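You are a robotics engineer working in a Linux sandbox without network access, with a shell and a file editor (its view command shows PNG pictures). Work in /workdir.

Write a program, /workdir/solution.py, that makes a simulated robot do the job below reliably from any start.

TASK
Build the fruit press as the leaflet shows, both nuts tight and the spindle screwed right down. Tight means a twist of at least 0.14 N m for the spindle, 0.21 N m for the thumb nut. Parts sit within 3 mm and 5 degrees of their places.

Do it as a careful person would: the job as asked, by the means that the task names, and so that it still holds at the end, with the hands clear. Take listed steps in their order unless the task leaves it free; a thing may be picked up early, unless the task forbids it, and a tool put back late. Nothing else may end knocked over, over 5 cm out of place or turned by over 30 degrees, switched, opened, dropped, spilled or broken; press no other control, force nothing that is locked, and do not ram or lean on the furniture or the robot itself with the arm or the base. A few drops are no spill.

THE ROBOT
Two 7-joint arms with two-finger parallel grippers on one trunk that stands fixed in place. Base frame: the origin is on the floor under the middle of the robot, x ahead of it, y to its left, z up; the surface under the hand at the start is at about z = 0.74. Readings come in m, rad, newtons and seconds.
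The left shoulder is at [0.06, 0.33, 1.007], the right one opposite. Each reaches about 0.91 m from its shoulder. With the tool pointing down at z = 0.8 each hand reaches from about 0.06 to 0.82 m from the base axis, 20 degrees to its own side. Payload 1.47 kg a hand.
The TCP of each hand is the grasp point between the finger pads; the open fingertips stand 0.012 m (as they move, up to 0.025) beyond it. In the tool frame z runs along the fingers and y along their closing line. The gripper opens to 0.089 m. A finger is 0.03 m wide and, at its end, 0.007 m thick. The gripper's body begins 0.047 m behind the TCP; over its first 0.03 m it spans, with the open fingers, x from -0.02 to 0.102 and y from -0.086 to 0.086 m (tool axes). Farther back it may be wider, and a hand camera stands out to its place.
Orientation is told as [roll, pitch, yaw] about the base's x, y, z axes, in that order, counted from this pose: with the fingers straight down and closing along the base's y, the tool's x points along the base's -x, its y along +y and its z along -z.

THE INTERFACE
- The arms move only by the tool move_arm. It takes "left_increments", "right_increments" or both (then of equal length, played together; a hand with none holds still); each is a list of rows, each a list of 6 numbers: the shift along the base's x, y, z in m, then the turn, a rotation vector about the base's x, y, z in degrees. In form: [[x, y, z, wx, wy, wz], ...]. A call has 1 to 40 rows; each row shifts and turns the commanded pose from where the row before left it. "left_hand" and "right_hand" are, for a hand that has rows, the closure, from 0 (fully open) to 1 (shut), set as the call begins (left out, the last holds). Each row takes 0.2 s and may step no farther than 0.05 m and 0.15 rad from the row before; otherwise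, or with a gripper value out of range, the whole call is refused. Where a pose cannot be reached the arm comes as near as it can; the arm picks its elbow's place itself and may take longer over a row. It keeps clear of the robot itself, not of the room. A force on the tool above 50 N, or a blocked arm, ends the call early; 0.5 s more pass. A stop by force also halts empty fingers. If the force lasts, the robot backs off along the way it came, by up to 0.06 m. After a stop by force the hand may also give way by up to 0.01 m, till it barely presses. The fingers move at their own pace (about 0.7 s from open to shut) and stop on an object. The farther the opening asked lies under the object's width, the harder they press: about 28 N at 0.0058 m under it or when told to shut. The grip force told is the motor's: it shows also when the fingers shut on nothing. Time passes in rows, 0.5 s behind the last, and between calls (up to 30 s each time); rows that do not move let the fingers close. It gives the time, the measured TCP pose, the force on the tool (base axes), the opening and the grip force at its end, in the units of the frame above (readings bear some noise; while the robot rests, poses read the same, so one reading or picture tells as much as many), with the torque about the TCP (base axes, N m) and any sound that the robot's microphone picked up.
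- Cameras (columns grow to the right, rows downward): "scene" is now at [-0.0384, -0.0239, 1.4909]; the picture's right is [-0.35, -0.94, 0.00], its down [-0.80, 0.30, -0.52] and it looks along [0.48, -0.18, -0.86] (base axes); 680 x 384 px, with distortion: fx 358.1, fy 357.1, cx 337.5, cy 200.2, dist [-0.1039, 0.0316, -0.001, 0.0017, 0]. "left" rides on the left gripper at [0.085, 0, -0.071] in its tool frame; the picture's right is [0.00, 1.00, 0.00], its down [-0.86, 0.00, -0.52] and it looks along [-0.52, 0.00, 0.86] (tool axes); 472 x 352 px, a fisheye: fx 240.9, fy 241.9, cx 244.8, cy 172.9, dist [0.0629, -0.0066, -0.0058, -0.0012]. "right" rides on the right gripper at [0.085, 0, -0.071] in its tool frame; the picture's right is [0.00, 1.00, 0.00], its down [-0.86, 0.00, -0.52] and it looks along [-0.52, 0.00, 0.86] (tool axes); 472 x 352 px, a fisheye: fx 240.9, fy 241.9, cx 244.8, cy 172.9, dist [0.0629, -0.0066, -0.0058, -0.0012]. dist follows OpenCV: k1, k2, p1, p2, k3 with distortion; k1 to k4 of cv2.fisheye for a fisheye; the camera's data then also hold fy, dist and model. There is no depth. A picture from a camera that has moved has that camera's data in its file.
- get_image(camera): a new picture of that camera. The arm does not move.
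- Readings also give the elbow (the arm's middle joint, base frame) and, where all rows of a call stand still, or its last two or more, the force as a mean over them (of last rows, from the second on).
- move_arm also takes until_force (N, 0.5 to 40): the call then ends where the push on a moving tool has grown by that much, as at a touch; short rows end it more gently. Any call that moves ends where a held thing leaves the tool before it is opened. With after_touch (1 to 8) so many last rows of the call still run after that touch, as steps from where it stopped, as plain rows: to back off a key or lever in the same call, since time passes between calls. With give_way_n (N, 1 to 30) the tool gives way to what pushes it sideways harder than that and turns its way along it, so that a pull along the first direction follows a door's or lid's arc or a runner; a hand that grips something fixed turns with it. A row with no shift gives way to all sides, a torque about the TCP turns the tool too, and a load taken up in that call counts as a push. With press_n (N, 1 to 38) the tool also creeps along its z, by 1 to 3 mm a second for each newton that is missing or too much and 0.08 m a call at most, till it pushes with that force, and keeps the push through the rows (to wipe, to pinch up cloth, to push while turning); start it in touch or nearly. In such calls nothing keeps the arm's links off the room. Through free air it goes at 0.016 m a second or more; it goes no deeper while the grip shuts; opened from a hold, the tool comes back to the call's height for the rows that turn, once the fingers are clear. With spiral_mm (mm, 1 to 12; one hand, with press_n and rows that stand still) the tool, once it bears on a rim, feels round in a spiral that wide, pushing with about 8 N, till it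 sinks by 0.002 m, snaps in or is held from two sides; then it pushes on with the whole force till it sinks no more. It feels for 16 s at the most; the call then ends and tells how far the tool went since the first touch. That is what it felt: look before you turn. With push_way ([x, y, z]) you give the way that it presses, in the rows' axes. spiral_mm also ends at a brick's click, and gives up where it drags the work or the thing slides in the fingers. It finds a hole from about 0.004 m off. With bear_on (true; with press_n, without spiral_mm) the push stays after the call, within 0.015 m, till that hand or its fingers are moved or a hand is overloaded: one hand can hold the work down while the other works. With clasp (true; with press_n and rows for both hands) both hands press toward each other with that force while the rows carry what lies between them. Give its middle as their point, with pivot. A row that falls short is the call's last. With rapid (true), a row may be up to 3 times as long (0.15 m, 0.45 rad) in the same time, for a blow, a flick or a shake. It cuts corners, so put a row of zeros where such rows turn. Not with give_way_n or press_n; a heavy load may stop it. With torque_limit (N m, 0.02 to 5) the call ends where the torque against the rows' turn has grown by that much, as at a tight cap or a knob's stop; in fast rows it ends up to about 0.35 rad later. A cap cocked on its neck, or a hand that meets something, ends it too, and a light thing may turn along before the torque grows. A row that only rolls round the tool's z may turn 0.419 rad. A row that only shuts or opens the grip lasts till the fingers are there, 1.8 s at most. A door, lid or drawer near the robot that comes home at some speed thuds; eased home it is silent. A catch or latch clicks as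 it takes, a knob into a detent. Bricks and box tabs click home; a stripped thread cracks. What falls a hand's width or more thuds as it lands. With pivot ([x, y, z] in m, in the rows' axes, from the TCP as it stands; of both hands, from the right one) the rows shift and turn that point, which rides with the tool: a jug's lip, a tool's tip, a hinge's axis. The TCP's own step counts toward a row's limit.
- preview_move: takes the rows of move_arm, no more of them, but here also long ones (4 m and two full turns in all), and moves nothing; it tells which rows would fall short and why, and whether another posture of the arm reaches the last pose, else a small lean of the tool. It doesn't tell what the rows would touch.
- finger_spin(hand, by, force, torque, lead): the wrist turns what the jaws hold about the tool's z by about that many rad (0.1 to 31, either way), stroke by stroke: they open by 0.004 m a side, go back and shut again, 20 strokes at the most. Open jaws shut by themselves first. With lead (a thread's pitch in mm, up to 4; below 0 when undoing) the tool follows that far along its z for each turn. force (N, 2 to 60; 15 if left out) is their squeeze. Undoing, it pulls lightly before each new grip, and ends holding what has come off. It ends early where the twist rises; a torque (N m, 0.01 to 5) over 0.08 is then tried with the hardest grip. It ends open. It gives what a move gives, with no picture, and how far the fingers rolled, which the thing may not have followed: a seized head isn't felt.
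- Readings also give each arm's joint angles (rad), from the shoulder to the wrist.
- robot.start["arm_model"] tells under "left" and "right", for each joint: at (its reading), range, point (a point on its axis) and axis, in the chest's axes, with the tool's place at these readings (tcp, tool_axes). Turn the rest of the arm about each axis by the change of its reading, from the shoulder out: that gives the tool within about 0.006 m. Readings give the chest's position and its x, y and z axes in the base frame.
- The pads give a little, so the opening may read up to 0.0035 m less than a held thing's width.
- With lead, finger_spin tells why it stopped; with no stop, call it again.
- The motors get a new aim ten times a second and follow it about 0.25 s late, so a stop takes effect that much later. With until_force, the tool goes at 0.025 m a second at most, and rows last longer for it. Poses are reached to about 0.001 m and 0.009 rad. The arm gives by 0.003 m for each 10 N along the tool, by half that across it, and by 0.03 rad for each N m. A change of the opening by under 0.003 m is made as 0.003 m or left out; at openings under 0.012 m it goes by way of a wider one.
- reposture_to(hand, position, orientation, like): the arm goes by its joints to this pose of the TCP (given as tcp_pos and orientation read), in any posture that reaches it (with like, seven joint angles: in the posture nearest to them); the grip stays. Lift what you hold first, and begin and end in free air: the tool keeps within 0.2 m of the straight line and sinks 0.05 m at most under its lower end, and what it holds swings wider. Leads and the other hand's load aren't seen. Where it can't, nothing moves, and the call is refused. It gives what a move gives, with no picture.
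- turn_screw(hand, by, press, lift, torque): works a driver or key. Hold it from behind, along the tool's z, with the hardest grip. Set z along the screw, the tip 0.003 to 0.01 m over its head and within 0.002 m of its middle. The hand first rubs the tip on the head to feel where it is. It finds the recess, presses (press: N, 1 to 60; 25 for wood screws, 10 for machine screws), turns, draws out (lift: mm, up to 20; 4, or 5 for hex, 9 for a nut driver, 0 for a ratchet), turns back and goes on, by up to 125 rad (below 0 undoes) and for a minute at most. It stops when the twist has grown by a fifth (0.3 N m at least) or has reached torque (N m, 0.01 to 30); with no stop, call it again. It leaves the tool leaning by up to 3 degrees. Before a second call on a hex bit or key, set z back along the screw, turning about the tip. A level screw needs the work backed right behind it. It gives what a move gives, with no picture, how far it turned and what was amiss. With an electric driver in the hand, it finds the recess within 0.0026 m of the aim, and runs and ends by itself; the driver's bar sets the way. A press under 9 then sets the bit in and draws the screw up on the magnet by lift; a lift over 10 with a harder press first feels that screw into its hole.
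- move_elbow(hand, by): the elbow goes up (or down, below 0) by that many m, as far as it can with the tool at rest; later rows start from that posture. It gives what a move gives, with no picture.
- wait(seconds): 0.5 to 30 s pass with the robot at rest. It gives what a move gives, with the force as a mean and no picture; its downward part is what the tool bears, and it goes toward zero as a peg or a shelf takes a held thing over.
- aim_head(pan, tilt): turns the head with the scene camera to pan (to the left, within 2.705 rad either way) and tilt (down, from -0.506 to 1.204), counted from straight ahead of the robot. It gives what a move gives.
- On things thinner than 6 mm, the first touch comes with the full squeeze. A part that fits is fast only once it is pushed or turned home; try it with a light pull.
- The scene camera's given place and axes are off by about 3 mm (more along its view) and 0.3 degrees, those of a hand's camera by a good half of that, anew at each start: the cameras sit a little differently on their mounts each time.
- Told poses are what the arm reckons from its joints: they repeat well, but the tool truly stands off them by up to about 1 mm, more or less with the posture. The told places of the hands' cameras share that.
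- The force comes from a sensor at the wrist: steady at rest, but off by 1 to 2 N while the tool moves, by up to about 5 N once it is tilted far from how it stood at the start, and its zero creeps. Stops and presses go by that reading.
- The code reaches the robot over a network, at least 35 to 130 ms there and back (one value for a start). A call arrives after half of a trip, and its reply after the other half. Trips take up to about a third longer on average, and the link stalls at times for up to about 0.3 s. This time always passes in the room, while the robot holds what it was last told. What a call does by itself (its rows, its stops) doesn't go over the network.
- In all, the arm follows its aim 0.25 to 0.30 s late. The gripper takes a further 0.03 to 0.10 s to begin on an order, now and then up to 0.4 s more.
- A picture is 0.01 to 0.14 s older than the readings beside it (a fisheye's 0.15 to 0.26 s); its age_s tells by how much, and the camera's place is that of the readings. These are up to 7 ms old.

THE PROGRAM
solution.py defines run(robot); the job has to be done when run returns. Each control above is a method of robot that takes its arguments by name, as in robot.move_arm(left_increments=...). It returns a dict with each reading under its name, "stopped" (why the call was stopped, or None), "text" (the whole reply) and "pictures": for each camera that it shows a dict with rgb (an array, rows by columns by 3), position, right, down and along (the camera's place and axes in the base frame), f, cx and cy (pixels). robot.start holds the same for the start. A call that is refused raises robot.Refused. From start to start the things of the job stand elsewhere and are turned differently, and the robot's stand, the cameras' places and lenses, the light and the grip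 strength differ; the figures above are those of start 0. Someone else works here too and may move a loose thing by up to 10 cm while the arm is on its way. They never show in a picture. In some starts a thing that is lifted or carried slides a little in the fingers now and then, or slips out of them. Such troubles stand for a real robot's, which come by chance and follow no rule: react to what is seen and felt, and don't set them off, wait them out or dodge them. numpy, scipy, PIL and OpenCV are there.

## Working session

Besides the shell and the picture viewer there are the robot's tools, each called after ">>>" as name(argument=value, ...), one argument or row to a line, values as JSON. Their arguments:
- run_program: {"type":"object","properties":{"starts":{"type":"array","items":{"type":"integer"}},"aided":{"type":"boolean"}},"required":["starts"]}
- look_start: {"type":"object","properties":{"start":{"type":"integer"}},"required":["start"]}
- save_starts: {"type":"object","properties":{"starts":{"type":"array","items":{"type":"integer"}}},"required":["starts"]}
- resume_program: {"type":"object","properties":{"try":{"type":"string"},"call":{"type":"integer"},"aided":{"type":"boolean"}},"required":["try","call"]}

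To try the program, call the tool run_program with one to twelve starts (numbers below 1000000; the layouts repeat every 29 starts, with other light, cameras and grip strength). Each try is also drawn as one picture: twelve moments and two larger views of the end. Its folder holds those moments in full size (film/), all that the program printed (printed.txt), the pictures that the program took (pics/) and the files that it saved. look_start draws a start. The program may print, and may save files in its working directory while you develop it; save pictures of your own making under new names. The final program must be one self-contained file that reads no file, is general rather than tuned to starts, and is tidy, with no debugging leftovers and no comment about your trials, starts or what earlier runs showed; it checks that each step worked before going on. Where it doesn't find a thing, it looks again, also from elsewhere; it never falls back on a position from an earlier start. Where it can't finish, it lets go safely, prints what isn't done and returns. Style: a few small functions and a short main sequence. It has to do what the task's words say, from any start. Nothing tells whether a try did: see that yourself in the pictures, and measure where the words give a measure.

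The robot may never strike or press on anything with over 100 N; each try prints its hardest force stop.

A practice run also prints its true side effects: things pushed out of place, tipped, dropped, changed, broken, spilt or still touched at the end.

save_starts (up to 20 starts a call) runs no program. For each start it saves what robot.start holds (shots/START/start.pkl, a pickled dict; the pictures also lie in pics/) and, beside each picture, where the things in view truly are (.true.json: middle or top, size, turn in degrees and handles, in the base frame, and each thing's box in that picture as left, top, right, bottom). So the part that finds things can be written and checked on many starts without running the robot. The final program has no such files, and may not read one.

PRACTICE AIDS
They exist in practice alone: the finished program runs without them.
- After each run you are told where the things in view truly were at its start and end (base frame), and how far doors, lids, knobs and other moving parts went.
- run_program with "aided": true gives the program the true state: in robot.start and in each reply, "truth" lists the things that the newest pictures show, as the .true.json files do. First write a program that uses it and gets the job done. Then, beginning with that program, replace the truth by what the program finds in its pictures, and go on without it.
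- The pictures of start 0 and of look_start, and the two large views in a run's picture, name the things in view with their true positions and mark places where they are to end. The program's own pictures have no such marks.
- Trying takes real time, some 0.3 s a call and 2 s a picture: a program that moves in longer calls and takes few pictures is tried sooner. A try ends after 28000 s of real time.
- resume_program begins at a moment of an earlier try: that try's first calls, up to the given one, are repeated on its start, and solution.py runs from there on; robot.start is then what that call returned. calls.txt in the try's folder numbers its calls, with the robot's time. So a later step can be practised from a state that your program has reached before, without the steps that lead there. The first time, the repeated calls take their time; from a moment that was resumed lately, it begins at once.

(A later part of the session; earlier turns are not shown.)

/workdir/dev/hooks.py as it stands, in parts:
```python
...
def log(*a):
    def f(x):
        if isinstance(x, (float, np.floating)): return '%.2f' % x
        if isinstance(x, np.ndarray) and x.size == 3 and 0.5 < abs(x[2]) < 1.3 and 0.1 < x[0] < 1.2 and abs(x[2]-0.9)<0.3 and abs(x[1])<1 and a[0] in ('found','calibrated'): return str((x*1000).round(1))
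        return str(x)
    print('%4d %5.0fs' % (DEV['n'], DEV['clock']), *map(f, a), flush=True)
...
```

```bash
cd /workdir; cat > dev/lg.sh <<'E'
#!/bin/sh
# lg.sh run from-pattern [max]
sed -n "/$2/,/Traceback/p" /workdir/runs/$1/log.txt | sed -E "s/ +/ /g; s/\['right_moment[^]]*\]',//; s/stopped in row . \((right|left) hand\)://; s/; the commanded pose is now the measured one//g; s/'stopped: .*//; s/\[ /[/g; s/ \]/]/g" | cut -c1-${4:-150} | head -${3:-60}; tail -2 /workdir/runs/$1/log.txt | cut -c1-150
E
chmod +x dev/lg.sh; for s in 1 3 4; do echo == $s; dev/lg.sh 022_start$s "PLAN spindle" 44; done
```

```text
== 1
 225 643s PLAN spindle table [323.23 -598.62 746.44] r x-33 z58 lean0 c6.0 tw4/41 st0.18
 229 657s hover spindle 0.66 [-0.3 1.37 -1.26] [0.87 -2.09 -0.09]
 234 663s gripped 0.69 13.70 [0. -0.8 0.7]
 241 672s in hand spindle 0.55 foot [0.34 -1.62 -0.4] [-0.99 -0.34 0.26] 
 248 682s mouth [0.16 0.3 -1.04] [-0.1 -0.6 0.9]
 248 682s touch [0.16 0.3 -1.04] [-0.1 -0.6 0.9] 13.70
 251 684s placed 0.58 [-0.72 -0.41 -0.2] [-1.07 -2.96 -0.48]
 251 684s PLAN spindle base [0. 0. 196.] r x0 z11 lean64 c3.0 tw-61/41 st0.21
 255 691s hover spindle 0.54 [-0.57 -1.55 2.59] [-0.19 0.07 0.39]
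 258 696s gripped 0.52 13.70 [0.5 -0.8 1.1]
 265 708s in hand spindle 0.51 foot [-0.32 -1.41 -0.64] [-2.08 -0.64 -0.06] 
 268 712s anchor 0.65 [-0.59 0.6 -0.] [0. 0. -0.02]
 270 715s mouth [0.03 0.24 1.45] [0.2 -0.7 1.]
 271 722s felt [4.83 2.14 -0.25] [0. -0.4 1.1]  it sank and bears again, or is held from two sides  'the right tool went since the first touch: [0.004
 274 724s placed 0.50 [-1.8 -0.34 1.64] [-0.01 0.47 -0.24]
 274 724s SAVED spindle
 282 739s sits 0.36 [-0.07 0.76 2.63] [0. 0. 0.95]
 289 748s gripped 0.45 23.50 [5. 3.2 0.4]
 290 757s spun 4.22 -125.01 194.99 194.98 None  'fingers rolled: 4.224', 'strokes: 2']
 292 758s now 0.52 [-0.03 0.45 0.27] [0. 0. -2.08]
 298 770s gripped 0.70 23.50 [4.5 -0.9 0.4]
 299 778s spun 3.14 -124.91 193.25 193.78 None  'fingers rolled: 3.142', 'strokes: 2']
 301 779s now 0.46 [-0.14 0.47 0.05] [0. 0. -1.95]
 304 787s gripped 0.16 23.50 [3.9 -0.8 0.4]
 305 796s spun 3.14 -125.12 191.30 191.88 None  'fingers rolled: 3.142', 'strokes: 2']
 307 797s now 0.43 [0.01 0.49 -0.11] [0. 0. 0.89]
 312 807s gripped 0.59 23.50 [2.7 -1.1 0.4]
 313 815s spun 3.14 -124.96 189.19 189.08 None  'fingers rolled: 3.142', 'strokes: 2']
 315 816s now 0.43 [-0.01 0.34 -0.01] [0. 0. -1.65]
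 321 828s gripped 0.63 23.50 [4.7 -1.1 0.4]
 322 836s spun 3.14 -125.29 187.17 188.09 None  'fingers rolled: 3.142', 'strokes: 2']
 324 837s now 0.47 [0.3 0.36 0.16] [0. 0. -1.79]
 328 847s gripped 0.72 23.50 [3.3 -0.8 0.4]
 329 855s spun 3.14 -125.08 185.33 185.38 None  'fingers rolled: 3.142', 'strokes: 2']
 331 856s now 0.42 [0.06 0.37 -0.15] [0. 0. -0.5]
 337 868s gripped 0.57 23.50 [4.6 -0.8 0.5]
 338 876s spun 3.14 -125.38 183.18 184.08 None  'fingers rolled: 3.142', 'strokes: 2']
 340 878s now 0.41 [-0.01 0.46 -0.05] [0. 0. -0.39]
 346 889s gripped 0.36 23.50 [3.4 -1.7 0.2]
 347 911s spun 3.14 -52.64 181.47 182.18 the twist at the wrist rose to the torque asked for  'fingers rolled: 2.601', 'strokes: 3', 
 349 913s now 0.41 [-0.25 0.55 0.78] [0. 0. 2.34]
 347   911s spun 3.14 -52.64 181.47 182.18 the twist at the wrist rose to the torque asked for ['right_moment: [0.06, 0.0, 0.02]', 'fingers rolled: 2.
 349   913s now 0.41 [-0.25  0.55  0.78] [0.   0.   2.34]
== 3
 233 658s PLAN spindle base [0. 0. 196.] r x0 z47 lean0 c0.0 tw76/1 st0.24
 235 664s hover spindle 0.68 [-0.63 -0.98 0.] [0. 0. 0.04]
 241 672s gripped 0.43 24.00 [0. -0.8 0.3]
 248 680s in hand spindle 0.74 foot [1.7 -0.3 0.43] [0.55 -1.24 -0.24] 
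 251 684s anchor 0.82 [-0.14 -0.24 0.14] [0. 0. 0.]
 256 690s mouth [-1.42 -0.2 -2.32] [-2.7 -1.1 0.5]
 257 697s felt [-1.92 -0.4 1.38] [0.1 -0.3 -0.4]  it sank and bears again, or is held from two sides  'the right tool went since the first touch: [-0.
 260 699s placed 0.79 [-1.33 -0.04 0.52] [0.13 -0.38 0.2]
 260 699s SAVED spindle
 266 710s sits 0.69 [0.06 0.25 2.62] [0. 0. 0.29]
 270 717s gripped 0.44 24.00 [-0.4 1.3 0.3]
 271 724s spun 2.20 -125.22 196.00 195.98 None  'fingers rolled: 2.199', 'strokes: 2']
 273 726s now 0.61 [0.02 0.74 -0.47] [0. 0. 0.63]
 277 735s gripped 1.02 24.00 [-4.3 -1. 1.1]
 278 743s spun 3.14 -125.33 193.53 193.29 None  'fingers rolled: 3.142', 'strokes: 2']
 280 744s now 0.63 [-0.13 1.07 0.8] [0. 0. 0.89]
 286 755s gripped 1.11 24.00 [-2.3 -0.7 0.3]
 287 763s spun 3.14 -124.92 192.33 191.78 None  'fingers rolled: 3.142', 'strokes: 2']
 289 765s now 0.65 [0.15 0.9 -0.44] [0. 0. 1.09]
 295 777s gripped 0.39 24.00 [-3.7 -0.8 0.9]
 296 785s spun 3.14 -124.95 189.89 190.18 None  'fingers rolled: 3.142', 'strokes: 2']
 298 786s now 0.68 [0.14 0.91 -0.26] [0. 0. 1.23]
 304 798s gripped 0.41 24.00 [-3.8 -0.8 1.1]
 305 806s spun 3.14 -125.02 187.63 188.08 None  'fingers rolled: 3.142', 'strokes: 2']
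 307 807s now 0.67 [0.23 0.66 0.01] [0. 0. 1.42]
 313 818s gripped 0.57 24.00 [-2.9 -0.9 0.6]
 314 826s spun 3.14 -125.00 185.63 185.98 None  'fingers rolled: 3.142', 'strokes: 2']
 316 827s now 0.68 [0.44 0.73 0.1] [0. 0. 1.65]
 319 836s gripped 0.55 24.00 [-3.4 -1. 1.]
 320 844s spun 3.14 -125.27 183.73 183.78 None  'fingers rolled: 3.142', 'strokes: 2']
 322 845s now 0.69 [0.01 0.79 -0.03] [0. 0. 1.97]
 326 855s gripped 0.59 24.00 [-3.8 -0.9 1.]
 327 863s spun 3.14 -124.79 181.70 181.78 None  'fingers rolled: 3.142', 'strokes: 2']
 329 864s now 0.65 [0.09 0.8 0.18] [0. 0. 2.13]
 335 876s gripped 0.93 24.00 [-2.8 -0.8 1.]
 336 895s spun 3.14 25.68 181.23 180.98 the twist at the wrist rose to the torque asked for  'fingers rolled: 1.012', 'strokes: 2', 
 338 896s now 0.38 [-0.28 -0.13 0.4] [0. 0. 0.5]
 336   895s spun 3.14 25.68 181.23 180.98 the twist at the wrist rose to the torque asked for ['right_moment: [0.09, 0.06, -0.02]', 'fingers rolled: 1
 338   896s now 0.38 [-0.28 -0.13  0.4 ] [0.  0.  0.5]
== 4
 236 652s PLAN spindle base [0. 0. 196.] r x0 z47 lean0 c0.0 tw44/-10 st0.25
 238 659s hover spindle 0.81 [-0.74 0.05 0.] [0. -0. 0.39]
 244 666s gripped 1.04 24.10 [0.1 -0.4 -0.2]
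 251 674s in hand spindle 0.79 foot [-0.26 -0.44 1.04] [-0.13 -0.76 -0.31] 
 254 677s anchor 0.85 [0.48 -0.13 -0.05] [0. 0. 0.05]
 259 682s mouth [0.11 0.54 1.45] [0.2 -0.2 -1.7]
 260 688s felt [-1.49 -0.16 1.65] [-0.4 -0.3 0.5]  it sank and bears again, or is held from two sides  'the right tool went since the first touch: [-0
 266 692s in hand spindle 0.77 foot [-0.21 0.31 0.33] [-0.02 -0.35 0.62] 
 269 695s anchor 0.85 [0.25 0.24 0.16] [0. 0. 0.06]
 274 701s mouth [-1.5 -0.27 -2.22] [-4.2 -1.1 -1.6]
 275 718s felt [-2.1 -0.17 1.38] [10.4 9. 3.6] None  'the right tool went since the first touch: [-0.0007, -0.0001, -0.0003]']
 278 721s placed 0.80 [-0.15 0.29 1.21] [0.24 -0.91 1.34]
 278 721s SAVED spindle
 284 731s sits 0.76 [-0.35 -0.17 2.68] [0. 0. 1.53]
 291 741s gripped 0.24 24.10 [-0.2 0.9 -0.3]
 292 748s spun 2.04 -125.42 196.51 196.58 None  'fingers rolled: 2.042', 'strokes: 2']
 294 749s now 0.68 [0.7 0.74 0.5] [0. 0. -0.18]
 300 760s gripped 1.39 24.10 [3.8 -1.7 -0.4]
 301 768s spun 3.14 -124.87 195.01 195.18 None  'fingers rolled: 3.142', 'strokes: 2']
 303 769s now 0.69 [0.75 0.47 -0.83] [0. 0. -0.41]
 307 778s gripped 0.69 24.10 [3.1 -0.8 -0.2]
 308 786s spun 3.14 -125.05 192.19 191.68 None  'fingers rolled: 3.142', 'strokes: 2']
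 310 787s now 0.71 [0.47 0.6 -0.23] [0. 0. -0.]
 316 798s gripped 1.05 24.10 [3. -1.1 -0.2]
 317 806s spun 3.14 -125.43 189.95 190.78 None  'fingers rolled: 3.142', 'strokes: 2']
 319 807s now 0.69 [0.48 0.68 -0.2] [0. 0. -0.21]
 325 818s gripped 0.63 24.10 [4.1 0.3 -0.4]
 326 826s spun 3.14 -125.29 187.76 187.28 None  'fingers rolled: 3.142', 'strokes: 2']
 328 827s now 0.72 [0.6 0.44 -0.69] [0. 0. -0.46]
 334 838s gripped 0.24 24.10 [2.2 -1.5 -0.2]
 335 846s spun 3.14 -124.90 185.06 184.78 None  'fingers rolled: 3.142', 'strokes: 2']
 337 847s now 0.69 [0.55 0.78 0.99] [0. 0. -0.04]
 343 858s gripped 0.59 24.10 [2.6 -0.8 -0.2]
 344 866s spun 3.14 -125.02 184.05 183.08 None  'fingers rolled: 3.142', 'strokes: 2']
 346 867s now 0.70 [0.54 0.35 -0.58] [0. 0. 0.32]
 352 878s gripped 0.52 24.10 [2.4 -1.3 -0.2]
 353 886s spun 3.14 -125.72 181.47 181.88 None  'fingers rolled: 3.142', 'strokes: 2']
 355 887s now 0.64 [0.74 0.37 0.43] [0. 0. -0.39]
 361 898s gripped 1.28 24.10 [2.2 -1.1 -0.2]
 362 917s spun 3.14 15.01 181.31 180.38 the twist at the wrist rose to the torque asked for  'fingers rolled: 0.942', 'strokes: 2', 
 364 918s now 0.74 [-0.39 -0.21 -0.31] [0. 0. -0.97]
 362   917s spun 3.14 15.01 181.31 180.38 the twist at the wrist rose to the torque asked for ['right_moment: [0.04, -0.01, -0.01]', 'fingers rolled: 
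 364   918s now 0.74 [-0.39 -0.21 -0.31] [ 0.    0.   -0.97]
```

```bash
cd /workdir; wc -l src/*.py dev/*.py; cat src/geometry.py src/parts.py
```

```text
  150 src/geometry.py
  150 src/hand.py
  126 src/look.py
   16 src/main.py
   44 src/parts.py
  277 src/plan.py
   68 src/search.py
  210 src/steps.py
  120 src/vision.py
   27 dev/cam.py
   30 dev/common.py
   13 dev/e1.py
   11 dev/e2.py
   10 dev/e3.py
   33 dev/e4.py
    6 dev/ed.py
   23 dev/fits.py
   21 dev/g1.py
    6 dev/g2.py
   26 dev/g3.py
   12 dev/g4.py
   60 dev/geofit.py
   61 dev/hooks.py
    9 dev/ih.py
   42 dev/lib0.py
   14 dev/m_end.py
   22 dev/m_prev.py
   15 dev/mont.py
   34 dev/off.py
    9 dev/sv.py
   12 dev/t1.py
   18 dev/t2.py
   32 dev/t3.py
   10 dev/t4.py
   30 dev/t5.py
    7 dev/tail.py
   48 dev/tri.py
 1802 total
import contextlib
import dataclasses
import functools
import itertools

import cv2
import numpy as np
from scipy.spatial.transform import Rotation

MM = 0.001


class Trouble(Exception):
    """A step did not go as it should."""


# ---------------------------------------------------------------- frames and shapes

def frame(at=(0, 0, 0), turn=(0, 0, 0)):
    """A pose as a 4x4 matrix, from a place and a rotation vector in degrees."""
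    pose = np.eye(4)
    pose[:3, :3] = Rotation.from_rotvec(turn, degrees=True).as_matrix()
    pose[:3, 3] = at
    return pose


def yawed(degrees):
    return frame(turn=(0, 0, degrees))


def shifted(pose, x=0.0, y=0.0, z=0.0):
    return frame((x, y, z)) @ pose


def inverse(pose):
    return np.linalg.inv(pose)


def apply(pose, points):
    return np.asarray(points) @ pose[:3, :3].T + pose[:3, 3]


def turn_of(pose):
    return Rotation.from_matrix(pose[:3, :3]).as_rotvec(degrees=True)


def around(radius, degrees, z=0):
    return radius * np.cos(np.radians(degrees)), radius * np.sin(np.radians(degrees)), z


def bearing_of(vector):
    return np.degrees(np.arctan2(vector[1], vector[0]))


def wrapped(degrees):
    return (degrees + 180) % 360 - 180


def apart(one, other):
    return np.linalg.norm(one[:3, 3] - other[:3, 3])


def both(make):
    return [make(-1), make(1)]


class Solid:
    """A box or a rod, or a hole of that form, within a part. Sizes and places are in mm."""

    def __init__(self, size, heights, at=(0, 0, 0), turn=(0, 0, 0), hole=False, seen=True):
        self.round, self.hole, self.seen = np.isscalar(size), hole, seen
        self.half = np.r_[np.broadcast_to(size, 2), heights[1] - heights[0]] * MM / 2
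        self.pose = frame(np.multiply(at, MM), turn) @ frame((0, 0, np.mean(heights) * MM))
        self.back = inverse(self.pose)

    def distance(self, points):
        over = np.abs(self.back[:3, :3] @ points.T + self.back[:3, 3:])
        over = [np.hypot(*over[:2]), over[2]] if self.round else over
        over = over - self.half[int(self.round):, None]
        return np.sqrt((np.maximum(over, 0) ** 2).sum(0)) + np.minimum(over.max(0), 0)

    def edges(self, eye, step):
        """Points along the edges and the outline seen from the eye, and their directions."""
        points, ways, lines = [], [], []
        if self.round:
            radius, height = self.half[1:]
            angle = np.linspace(0, 2 * np.pi, max(12, round(6.3 * radius / step)), endpoint=False)
            for z in (-height, height):
                points.append(np.c_[radius * np.cos(angle), radius * np.sin(angle), 0 * angle + z])
                ways.append(np.c_[-np.sin(angle), np.cos(angle), 0 * angle])
            x, y, _ = apply(self.back, eye)
            spread = np.degrees(np.arccos(radius / max(radius, np.hypot(x, y))))
            if not self.hole:
                lines = both(lambda s: (around(radius, bearing_of((x, y)) + s * spread), 2))
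        else:
            for axis, a, b in itertools.product(range(3), (-1, 1), (-1, 1)):
                lines.append((np.roll([0, a, b], axis) * self.half, axis))
        for middle, axis in lines:
            count = max(1, round(2 * self.half[axis] / step))
            along = (2 * np.arange(count) + 1 - count) / (count + 0.5) * self.half[axis]
            points.append(middle + np.outer(along, np.eye(3)[axis]))
            ways.append(np.tile(np.eye(3)[axis], (count, 1)))
        return apply(self.pose, np.vstack(points)), np.vstack(ways) @ self.pose[:3, :3].T


class Shape:
    """Solids and holes, taken in their order. `points` lie along all of its edges."""

    def __init__(self, *solids):
        self.solids = solids
        points = np.vstack([solid.edges(eye, 4 * MM)[0] for solid in solids for eye in np.diag((9, 9, 0))[:1 + solid.round]])
        self.low, self.high, self.radius = points.min(0), points.max(0), np.linalg.norm(points, axis=1).max()
        self.points = points[np.abs(self.distance(points)) < 0.2 * MM]

    def distance(self, points, horizon=0.02):
        """The signed distance of points from the shape, up to a horizon."""
        near = np.all((points > self.low - horizon) & (points < self.high + horizon), -1)
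        result, close = np.full(near.shape, float(horizon)), points[near]
        gaps = result[near]
        for solid in self.solids if len(close) else ():
            own = solid.distance(close)
            gaps = np.maximum(gaps, -own) if solid.hole else np.minimum(gaps, own)
        result[near] = gaps
        return result

    def edges(self, eye, step):
        points, ways = map(np.vstack, zip(*(solid.edges(eye, step) for solid in self.solids if solid.seen)))
        real = np.abs(self.distance(points)) < 0.2 * MM
        return points[real], ways[real]


def hidden(eye, points, bodies):
    """Which points lie behind one of the bodies, given as (shape, pose) pairs."""
    length = np.linalg.norm(eye - points, axis=1, keepdims=True)
    steps = np.c_[np.arange(1, 30, 2) * MM + 0 * length, 0.032 + np.linspace(0, 1, 70) * (length - 0.07)]
    rays = points[:, None] + (steps / length)[..., None] * (eye - points)[:, None]
    behind = np.zeros(len(points), bool)
    for shape, pose in bodies:
        behind[~behind] = shape.distance(apply(inverse(pose), rays[~behind]), 0).min(1) < -0.2 * MM
    return behind


def gap(shape, pose, bodies):
    """The least distance between a shape and the bodies, below 0 where they overlap."""
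    gaps = [0.02]
    for other, place in bodies:
        if apart(pose, place) < shape.radius + other.radius + 0.02:
            gaps += [other.distance(apply(inverse(place) @ pose, shape.points)).min(),
                     shape.distance(apply(inverse(pose) @ place, other.points)).min()]
    return min(gaps)


# ---------------------------------------------------------------- the kit

TABLE_Z = 0.74
BASE = Shape(*both(lambda s: Solid((100, 40), (0, 7), (0, s * 94, 0))),
             *both(lambda s: Solid((40, 24), (7, 32), (0, s * 100, 0))),
             Solid((30, 22), (28, 37), (-101, 0, 0), seen=False),
             Solid(176, (30, 46)), Solid(168, (34, 47), hole=True),
             Solid(136, (34, 50)), Solid(90, (34, 50), hole=True),
             *[Solid((12.6, 22.6), (34, 50), around(55, a), (0, 0, a), hole=True) for a in range(0, 360, 30)],
             *both(lambda s: Solid(14, (32, 184), (0, s * 100, 0))),
             *both(lambda s: Solid(7, (184, 214), (0, s * 100, 0))))
PLATE = Shape(Solid(87, (0, 14)), Solid(24, (14, 42)))
BLOCK = Shape(Solid(44.7, (0, 131)), Solid(25, (-1, 29), hole=True, seen=False))
STAVE_SIZES = ((22, 12), (3, 107)), ((19, 9), (0, 110))
STAVE = Shape(*[Solid(*sizes) for sizes in STAVE_SIZES])
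LUGS = both(lambda s: Solid((20, 14), (2, 18), (s * 74, 0, 0)))
BLACK_HOOP = Shape(*LUGS, Solid(134, (0, 18)), Solid(126, (0, 18), hole=True), Solid(126, (-30, 50), hole=True, seen=False))
RED_HOOP = Shape(*LUGS, Solid(132, (0, 21)), Solid(126, (0, 18), hole=True), Solid(100, (17, 21), hole=True),
                 Solid(100, (-30, 50), hole=True, seen=False))
BAR = Shape(Solid((232, 32), (0, 16)), Solid(14.5, (0, 16), hole=True),
            *both(lambda s: Solid(8.4, (0, 16), (s * 100, 0, 0), hole=True)))
NUT = Shape(Solid(18, (0, 6), seen=False), Solid(28, (6, 18)), Solid(8, (0, 18), hole=True))
SPINDLE = Shape(Solid(13.2, (0, 48)), Solid(24.3, (47.5, 66)), Solid(20.5, (47.5, 68)),
                Solid(13.6, (-45, 45), (0, 0, 57.5), (0, 90, 0)))
HOLDER = Shape(Solid((70, 60), (0, 30)), Solid(15, (4, 30), hole=True))
POCKETS = [frame((x * MM, y * MM, 6 * MM)) for x in range(-85, 86, 34) for y in (-36, 36)]
RACK = Shape(Solid((222, 108), (0, 17)), *[Solid((23, 13), (0, 11), p[:3, 3] / MM, hole=True) for p in POCKETS])
LEAFLET = Shape(Solid((60, 450), (0, 370), (26, 0, -15), (0, 30, 0)))

LYING_BLOCK = [frame((0, 0, 22.4 * MM), (90, 0, 0)) @ frame((0, 0, -65 * MM))]
LYING_STAVE = [frame((0, 0, z * MM), (90, 0, 0)) @ frame((0, 0, -55 * MM), (0, 0, roll)) for z, roll in ((6, 0), (11, 90))]
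LYING_SPINDLE = [frame((0, 0, 12.5 * MM), (-84, 0, 0)) @ frame((0, 0, -58 * MM), (0, 0, roll)) for roll in (-6, 6)]

# Bounds of redness, blueness and brightness, counted from the table's.
RED = (0.3, 3), (-0.6, 1), (-3, 1)
HANDLE = (0.22, 3), (-0.8, 0.2), (-3, 1)
BLACK = (-1, -0.08), (0.08, 2), (-3, -0.2)
STEEL = (-1, -0.08), (0.12, 2), (-0.3, 3)
PAPER = (-1, -0.08), (0.12, 2), (0.2, 3)
BRASS = (-0.05, 0.3), (-3, -0.3), (-1, 3)
DARK_WOOD = (0.06, 0.3), (-0.45, -0.06), (-1, 0.4)
PALE_WOOD = (0, 0.25), (-0.45, -0.06), (-0.3, 1)
```

```bash
cd /workdir; cat src/hand.py src/plan.py
```

```text
# ---------------------------------------------------------------- the hands

FULL_OPENING = 88.8 * MM
FULL_STRETCH = 0.637
DOWN = frame(turn=(0, 180, 0))
STILL = [0.0] * 6


def aimed(at, bearing=0.0, lean=0.0):
    """A tool pose, fingers down, its camera side toward a bearing and leaning to that side."""
    return frame(at, (0, 0, bearing + 180)) @ frame(turn=(0, -lean, 0)) @ DOWN


def backed(pose, distance):
    return pose @ frame((0, 0, -distance))


def tilt_of(pose):
    return np.degrees(np.arccos(np.clip(-pose[2, 2], -1, 1)))


def finger_reach(opening):
    """How far the fingertips stand beyond the TCP."""
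    return np.sqrt(0.055 ** 2 - (opening / 2 - 0.009) ** 2) - 0.030


@functools.cache
def gripper(opening):
    """The shape of the gripper in the tool frame."""
    half, tip = opening / MM / 2, finger_reach(opening) / MM
    solids = [Solid((40, 110), (-65, -46)), Solid((56, 124), (-95, -65)), Solid((74, 110), (-150, -95)),
              Solid(84, (-250, -150)), Solid((30, 36), (-135, -88), (-45, 0, 0)),
              Solid((32, 30), (-95, -62), (86, 0, 0)), Solid((50, 14), (-125, -95), (55, 0, 0))]
    for width, thickness, start, end in ((30, 7, 40, 0), (18, 14.5, 36, 6), (28, 19, 48, 36),
                                         (22, 27, 55, 48), (22, 43, 85, 55)):
        solids += both(lambda s: Solid((width, thickness), (tip - start, tip - end), (0, s * (half + thickness / 2), 0)))
    return Shape(*solids)


class Hand:
    """One arm with its gripper and camera. `latest` holds the robot's newest readings."""

    def __init__(self, robot, side, latest):
        self.robot, self.side, self.latest = robot, side, latest
        self.sign = 1 if side == "left" else -1
        self.shoulder = np.array([0.06, self.sign * 0.33, 1.007])
        self.mount = self.held = None

    def call(self, control, **arguments):
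        reply = getattr(self.robot, control)(**arguments)
        self.latest.update(reply)
        return reply

    def read(self, name):
        return np.array(self.latest[f"{self.side}_{name}"])

    @property
    def pose(self):
        turn = Rotation.from_euler("xyz", self.read("orientation")).as_rotvec(degrees=True)
        return frame(self.read("tcp_pos"), turn) @ DOWN

    def wrist(self, pose):
        """For a tool pose: how far the arm stretches, and how far its last joint turns."""
        way = (0, 0, -0.247) - apply(inverse(pose), self.shoulder)
        return np.hypot(way[2], np.hypot(way[0], way[1]) - 0.076), bearing_of(way)

    def contorted(self):
        joints = self.read("joint angles")
        return abs(joints[2]) > 0.7 or abs(joints[6]) > 2.7

    def within_reach(self, pose):
        """The pose, drawn toward the shoulder as far as the arm's length demands."""
        inward = (self.shoulder - apply(pose, (0, 0, -0.247))) * (1, 1, 0)
        for _ in range(4):
            pose = frame(inward / np.linalg.norm(inward) * max(0, self.wrist(pose)[0] - FULL_STRETCH)) @ pose
        return pose

    def split(self, pose):
        """A pose as radius and heading from the shoulder, height, swing from the vertical and twist."""
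        axis, way = np.cross((0, 0, -1), pose[:3, 2]), pose[:3, 3] - self.shoulder
        swing = axis / (np.linalg.norm(axis) + 1e-12) * tilt_of(pose)
        natural = bearing_of(apply(pose, (0, 0, -0.247)) - self.shoulder) + self.wrist(pose)[1]
        twist = natural + wrapped(bearing_of((frame(turn=-swing) @ pose)[:3, 0]) - natural)
        return np.r_[np.hypot(*way[:2]), bearing_of(way), pose[2, 3], swing, twist]

    def rows(self, poses, step, turn):
        """The increments that lead from where the tool is through the poses, in arcs about the shoulder."""
        path = [self.pose]
        for pose in poses:
            start, end = self.split(path[-1]), self.split(pose)
            change = np.abs(end - start)
            length = np.linalg.norm(change[:3] * (1, np.radians(max(start[0], end[0])), 1))
            count = int(max(length / step, (np.linalg.norm(change[3:6]) + change[6]) / turn)) + 1
            for state in np.linspace(start, end, count + 1)[1:]:
                at = self.shoulder * (1, 1, 0) + around(*state[:3])
                path.append(self.within_reach(frame(at, state[3:6]) @ aimed((0, 0, 0), state[6])))
        return [[*map(float, b[:3, 3] - a[:3, 3]), *map(float, turn_of(b @ inverse(a)))] for a, b in zip(path, path[1:])]

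    def play(self, rows, opening=None, **options):
        """Run rows. Returns why they were stopped, if they were."""
        if opening is not None:
            options[f"{self.side}_hand"] = float(np.clip(1 - opening / FULL_OPENING, 0, 1))
        for first in range(0, len(rows), 40):
            reply = self.call("move_arm", **{f"{self.side}_increments": rows[first:first + 40]}, **options)
            if any("out of reach" in key for key in reply):
                raise Trouble(f"the {self.side} arm fell short")
            if reply["stopped"]:
                return reply["stopped"]
        return None

    def move(self, *poses, pace=1.0, opening=None):
        """Move through free air and come to rest."""
        stopped = self.play(self.rows(poses, 0.048 * pace, 8.4 * pace) + [STILL], opening, rapid=pace > 1)
        if stopped:
            raise Trouble(stopped)

    def line_up(self, pose, point):
        """Move to a pose so closely that a point, which rides with the tool there, is in its place."""
        for _ in range(4):
            self.move(pose)
            if np.linalg.norm((apply(self.pose @ inverse(pose), point) - point)[:2]) < 0.3 * MM:
                return

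    def creep(self, pose, force, step=5 * MM):
        """Move slowly till a touch. Returns how far short of the pose that was."""
        self.play(self.rows([pose], step, 2), until_force=force)
        return apart(self.pose, pose)

    def feel_in(self):
        """Press down and feel round in a spiral for the hole."""
        self.play([STILL] * 2, press_n=9, spiral_mm=3.5, push_way=[0, 0, -1])

    def grip(self, opening):
        self.play([STILL], opening)
        return float(self.read("grip_width"))

    def reposture(self, pose):
        """Go to a pose with the elbow up and the wrist mid-range."""
        heading, twist = np.radians(self.split(pose)[[1, 6]])
        with contextlib.suppress(self.robot.Refused):
            self.call("reposture_to", hand=self.side, position=pose[:3, 3].tolist(),
                      orientation=Rotation.from_matrix((pose @ DOWN)[:3, :3]).as_euler("xyz").tolist(),
                      like=[-self.sign * heading, 0, 0, 1.8, 0, 1.0, self.sign * (twist - heading)])

    def look(self):
        picture = self.call("get_image", camera=self.side)["pictures"][self.side]
        mount = np.eye(4) if self.mount is None else self.mount
        return View(picture, mount, [(gripper(round(max(0, self.read("grip_width") - 1.5 * MM), 3)), self.pose)])


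# ---------------------------------------------------------------- things and how to hold them

APPROACH = 55 * MM
UPRIGHT = np.eye(4)


@dataclasses.dataclass(eq=False)
class Grip:
    """The tool's pose in a part's frame, the part's width there, and how awkward it is."""
    pose: np.ndarray
    width: float
    cost: float

    @property
    def shut(self):
        return round(self.width, 3)

    @property
    def wide(self):
        return round(self.width + 14 * MM, 3)

    @property
    def loose(self):
        return round(self.width + 5 * MM, 3)


def pinch(width, x, z, lean, bearing=0, cost=0.0):
    """A grip whose fingers point at (x, 0) and whose lowest corner is at the height z, in mm."""
    tip = np.array([x, 0, z + 15 * abs(np.sin(np.radians(lean)))]) * MM
    return Grip(backed(aimed(tip, bearing, lean), finger_reach(width * MM)), width * MM, cost + (lean / 45) ** 2)


def turned(degrees, grip, out=0):
    """A grip moved out along the part's y, in mm, and then turned about its z."""
    return Grip(yawed(degrees) @ shifted(grip.pose, y=out * MM), grip.width, grip.cost)


def stave_grip(x, z, lean):
    """A grip on a stave's top, the cheaper the more of the pads bears on it."""
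    grip = pinch(12, x, z, lean)
    across, _, along = apply(inverse(grip.pose), np.mgrid[-10.5:11, 0:1, 70.5:107].reshape(3, -1).T * MM).T
    grip.cost += 300 / max(1, np.sum((np.abs(across) < 15 * MM) & (along < finger_reach(grip.width))))
    return grip


def flat_grips(width, height, slants, turn, cost):
    """Slanting grips, from (lean, z) pairs, to stand up a part that lies with its axis at a height."""
    return [turned(turn, pinch(width, height - 1.7 - 15 * np.cos(np.radians(lean)), z, side * lean, 90 + 90 * side, cost))
            for lean, z in slants for side in (-1, 1)]


LEANS = range(-45, 46, 15)
SLANTS = (35, 80), (45, 80), (55, 80)
PLATE_GRIPS = [pinch(24, 0, 17, lean) for lean in LEANS]
BLOCK_GRIPS = [pinch(44, -lean / 5, 100, lean) for lean in LEANS]
STAVE_GRIPS = [stave_grip(x - lean / 4.5, z - abs(lean) / 20, lean) for lean in (-15, 0, 15) for x in range(-8, 9, 4) for z in (99, 93, 87)]
STAVE_GRIPS += [turned(90, pinch(22, -lean / 4.5, 87, lean, cost=2)) for lean in (-15, 0, 15)]
STAVE_GRIPS += flat_grips(12, 11, SLANTS, 0, 5) + flat_grips(22, 6, SLANTS, 90, 5)
LUG_GRIPS = [pinch(14, 83 - lean / 10, 1.5, side * lean, 90 - 90 * side, (lean / 20) ** 2) for lean in range(5, 31, 5) for side in (-1, 1)]
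RIM_GRIPS = [turned(angle, pinch(18.3, -lean / 4, 9 - abs(lean) / 5, lean, bearing), 57)
             for angle in range(0, 180, 30) for lean in range(-30, 31, 15) for bearing in (0, 180)]
WALL_GRIPS = [turned(angle, pinch(4, -lean / 4, 3, lean, bearing, 3), 64.5)
              for angle in (0, 45, 135) for lean in range(-30, 31, 15) for bearing in (0, 180)]
BAR_GRIPS = [pinch(32, x, 3, lean, cost=abs(x) / 30) for x in (-50, -25, 0, 25, 50) for lean in LEANS]
NUT_GRIPS = [pinch(29.5, 0, 4 - abs(lean) / 20, lean, cost=abs(lean) / 15) for lean in LEANS]
HANDLE_GRIPS = [Grip(frame((x * MM, 0, 57.5 * MM), (90, 0, 0)) @ pinch(13.6, 0, -5 - abs(lean) / 9, lean, bearing).pose, 13.6 * MM, 5 + abs(lean) / 18)
                for x in (-33, 33) for lean in (-18, 0, 18) for bearing in (0, 180)]
SPINDLE_GRIPS = [pinch(24, 0, 47, 0), *flat_grips(13.5, 9.4, ((55, 8), (64, 11)), 90, 1), *HANDLE_GRIPS]


@dataclasses.dataclass(eq=False)
class Thing:
    """Something on the table. It looks the same turned by `period` degrees about its z, and may rest in several ways."""
    name: str
    shape: Shape
    colour: tuple = None
    period: int = 360
    grips: list = ()
    rests: list = (UPRIGHT,)
    pose: np.ndarray = None

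    @property
    def middle(self):
        return frame((self.shape.low + self.shape.high) / 2)

    @property
    def twins(self):
        flips = [UPRIGHT, self.middle @ frame(turn=(180, 0, 0)) @ inverse(self.middle)][:1 + (self.shape is STAVE)]
        return [yawed(angle) @ flip for angle in range(0, 360, self.period) for flip in flips]


@dataclasses.dataclass
class Seat:
    """Poses for a part in the frame of an anchor, and how far it slides down into them."""
    anchor: Thing
    places: list
    depth: float


class Bench:
    """What is known of the table, and the hands that work at it."""

    def __init__(self, robot):
        latest = dict(robot.start)
        self.right, self.left = self.hands = [Hand(robot, side, latest) for side in ("right", "left")]
        self.busy, self.mishaps = self.left, []
        self.table = Thing("table", None, pose=UPRIGHT)
        self.leaflet = Thing("leaflet", LEAFLET)
        self.base = Thing("base", BASE, RED, 1)
        self.rack = Thing("rack", RACK, PALE_WOOD, 180)
        self.holder = Thing("holder", HOLDER, PALE_WOOD, 180)
        self.plate = Thing("plate", PLATE, DARK_WOOD, 15, PLATE_GRIPS)
        self.block = Thing("block", BLOCK, STEEL, 15, BLOCK_GRIPS, [UPRIGHT, *LYING_BLOCK])
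        self.staves = [Thing("stave", STAVE, PALE_WOOD, 180, STAVE_GRIPS, [UPRIGHT, *LYING_STAVE]) for _ in POCKETS]
        self.black_hoop = Thing("black hoop", BLACK_HOOP, BLACK, 180, LUG_GRIPS + WALL_GRIPS)
        self.red_hoop = Thing("red hoop", RED_HOOP, RED, 180, RIM_GRIPS)
        self.bar = Thing("crossbar", BAR, RED, 180, BAR_GRIPS)
        self.nuts = [Thing("thumb nut", NUT, BRASS, 15, NUT_GRIPS) for _ in range(2)]
        self.spindle = Thing("spindle", SPINDLE, STEEL + HANDLE, 180, SPINDLE_GRIPS, [shifted(UPRIGHT, z=4 * MM), *LYING_SPINDLE])
        self.things = [self.leaflet, self.base, self.rack, *self.staves, self.black_hoop, self.red_hoop, self.bar,
                       self.block, self.plate, self.holder, *self.nuts, self.spindle]

    @property
    def area(self):
        """The corners of the part of the table that the parts lie on."""
        return self.base.pose[:2, 3] + [(-0.24, -0.7), (0.42, 0.55)]

    def bodies(self, *but):
        return [(thing.shape, thing.pose) for thing in self.things if thing.pose is not None and thing not in but]

    def racked(self):
        """The staves that stand in the rack."""
        return [stave for stave in self.staves if stave.pose is not None
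                and any(apart(stave.pose, self.rack.pose @ pocket) < 5 * MM for pocket in POCKETS)]

    def looks(self, thing):
        """The shape to look for, which for the rack includes its staves, and the bodies that may hide it."""
        if thing is not self.rack:
            return thing.shape, self.bodies(thing)
        places = [inverse(thing.pose) @ stave.pose for stave in self.racked()] if thing.pose is not None else POCKETS
        staves = [Solid(*sizes, place[:3, 3] / MM) for place in places for sizes in STAVE_SIZES]
        return Shape(*RACK.solids, *staves), self.bodies(thing, *self.racked())

    def put(self, thing, pose):
        """Note a thing's pose. The rack's staves go with it."""
        if thing is self.rack:
            for stave, pocket in zip(self.staves, POCKETS) if thing.pose is None else ():
                stave.pose = pose @ pocket
            for stave in self.racked() if thing.pose is not None else ():
                stave.pose = pose @ inverse(thing.pose) @ stave.pose
        thing.pose = pose

    def free_spots(self, thing):
        """Points on the table with room for a thing, the nearest to the press first."""
        spots = table_grid(*self.base.pose[:2, 3] + [(-0.13, -0.45), (0.16, 0.33)], 0.04).reshape(-1, 3)
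        taken = np.vstack([apply(pose, shape.points) for shape, pose in self.bodies(thing)])
        room = np.linalg.norm(spots[:, None, :2] - taken[:, :2], axis=-1).min(1) - thing.shape.high[0]
        return sorted(spots[room > min(0.045, 0.8 * room.max())], key=lambda spot: np.linalg.norm(spot - self.base.pose[:3, 3]))

    def stopovers(self, thing):
        """Seats where a thing can be put down for a new grip."""
        if thing.shape is STAVE:
            empty = [pocket for pocket in POCKETS if all(apart(stave.pose, self.rack.pose @ pocket) > 5 * MM for stave in self.racked())]
            empty.sort(key=lambda pocket: apart(self.rack.pose @ pocket, self.base.pose))
            yield from (Seat(self.rack, [pocket], 11 * MM) for pocket in empty[:6])
        rest, turn = (LYING_SPINDLE[0], 360) if thing is self.spindle else (UPRIGHT, thing.period)
        for spot, yaw in itertools.product(self.free_spots(thing)[:18:3], range(0, turn, 45)):
            yield Seat(self.table, [frame(spot, (0, 0, yaw)) @ rest], 0)

    def room(self, tool, opening, *but):
        """How far the gripper stays from the table and from all things but the named ones."""
        shape = gripper(opening)
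        return min(gap(shape, tool, self.bodies(*but)), 8 * (apply(tool, shape.points)[:, 2].min() - TABLE_Z))

    def sky(self, tool, load=None):
        """The pose above a tool's at which it and its load, a (thing, grip pose) pair, pass over everything."""
        low = apply(tool, gripper(0.02).points)[:, 2].min()
        if load:
            low = min(low, apply(tool @ inverse(load[1]), load[0].shape.points)[:, 2].min())
        high = max(TABLE_Z + 0.214, *(pose[2, 3] + shape.high[2] for shape, pose in self.bodies(self.leaflet, load and load[0])), 0)
        return shifted(tool, z=max(0, high + 15 * MM - low))


# ---------------------------------------------------------------- choosing a way

@dataclasses.dataclass
class Plan:
    hand: Hand
    thing: Thing
    grip: Grip
    pick: np.ndarray
    lift: list
    seat: Seat
    place: np.ndarray

    @property
    def goal(self):
        return self.seat.anchor.pose @ self.place


def strain(hand, tool):
    """How awkward a tool pose is for an arm. Infinite where it cannot take it."""
    stretch, twist = hand.wrist(tool)
    spread = np.linalg.norm((apply(tool, (0, 0, -0.247)) - hand.shoulder)[:2])
    beside = np.linalg.norm((apply(tool, [(0.09, 0, -0.08), (0, 0, -0.2)]) - hand.shoulder * (1, -1, 1))[:, :2], axis=1).min()
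    if not 0.125 < stretch <= FULL_STRETCH or abs(twist) > 155 or min(spread, beside) < 0.19 or tilt_of(tool) > 65:
        return np.inf
    return (twist / 180) ** 4 + (tilt_of(tool) / 90) ** 2 + max(0, stretch - 0.6) * 10 + max(0, 0.24 - stretch) * 10


def way_up(bench, hand, tool, load, aside=(0, 0)):
    """The poses from a tool's up to its sky, or None if the gripper or its load would touch something."""
    thing, grip = load
    rise, path = bench.sky(tool, (thing, grip.pose))[2, 3] - tool[2, 3], []
    for height in [*(z for z in np.cumsum(np.arange(4, 60, 5)) * MM if z < rise), rise]:
        pose = hand.within_reach(shifted(tool, *aside, height))
        allowed = min(3 * MM, np.linalg.norm((pose - tool)[:2, 3]) - 1.5 * MM)
        if gap(thing.shape, pose @ inverse(grip.pose), bench.bodies(thing)) < allowed or bench.room(pose, grip.loose, thing) < -0.5 * MM:
            return None
        path.append(pose)
    return path


def crowding(room):
    return np.inf if room < -0.5 * MM else 3 * max(0, 1 - room / (10 * MM)) ** 2


def choose(bench, things, seat):
    """The easiest way to bring one of the things into a seat, or None."""

    @functools.cache
    def picking(hand, thing, grip, twin):
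        tool = thing.pose @ twins[twin] @ grip.pose
        room = min(bench.room(tool, grip.shut, thing), *(bench.room(backed(tool, back), grip.wide, thing) for back in (0, 0.02, APPROACH)))
        asides = [(0, 0)] + [around(size, angle)[:2] for size in (0.025, 0.05) for angle in range(0, 360, 45)]
        if crowding(room) < np.inf and gap(gripper(grip.wide), tool, [(thing.shape, thing.pose)]) > 0.5 * MM:
            for aside in asides if thing is bench.bar else asides[:1]:
                if lift := way_up(bench, hand, tool, (thing, grip), aside):
                    return crowding(room), tool, lift
        return np.inf, None, None

    @functools.cache
    def placing(hand, grip, place):
        tool = seat.anchor.pose @ places[place] @ grip.pose
        cost = crowding(min(bench.room(tool, opening, things[0]) for opening in (grip.shut, grip.loose)))
        return cost if cost < np.inf and way_up(bench, hand, tool, (things[0], grip)) else np.inf

    twins, options = things[0].twins, []
    places = [place @ twin for place in seat.places for twin in twins]
    for hand, grip in itertools.product(bench.hands, things[0].grips):
        ends = [(strain(hand, seat.anchor.pose @ place @ grip.pose), number) for number, place in enumerate(places)]
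        ends = [end for end in ends if end[0] < np.inf]
        for thing, twin in itertools.product(things, range(len(twins))) if ends else ():
            start = grip.cost + 0.8 * (hand is not bench.busy) + strain(hand, thing.pose @ twins[twin] @ grip.pose)
            start += sum(bench.mishaps.count(choice) for choice in (hand, grip))
            start -= 6 * np.linalg.norm(thing.pose[:3, 3] - bench.right.shoulder)
            options += [(start + end, hand, grip, thing, twin, place) for end, place in ends if start < np.inf]
    least, best = np.inf, None
    for cost, hand, grip, thing, twin, place in sorted(options, key=lambda option: option[0]):
        if cost < least and cost + placing(hand, grip, place) < least:
            extra, tool, lift = picking(hand, thing, grip, twin)
            if cost + placing(hand, grip, place) + extra < least:
                least, best = cost + placing(hand, grip, place) + extra, Plan(hand, thing, grip, tool, lift, seat, places[place])
    return best


def detour(bench, things, seat):
    """A way to put one of the things down where it can be taken again and brought into a seat, or None."""
    stand_in = dataclasses.replace(things[0])
    for stop in bench.stopovers(things[0]):
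        if plan := choose(bench, things, stop):
            stand_in.pose = plan.goal
            if choose(bench, [stand_in], seat):
                return plan
    return None
```

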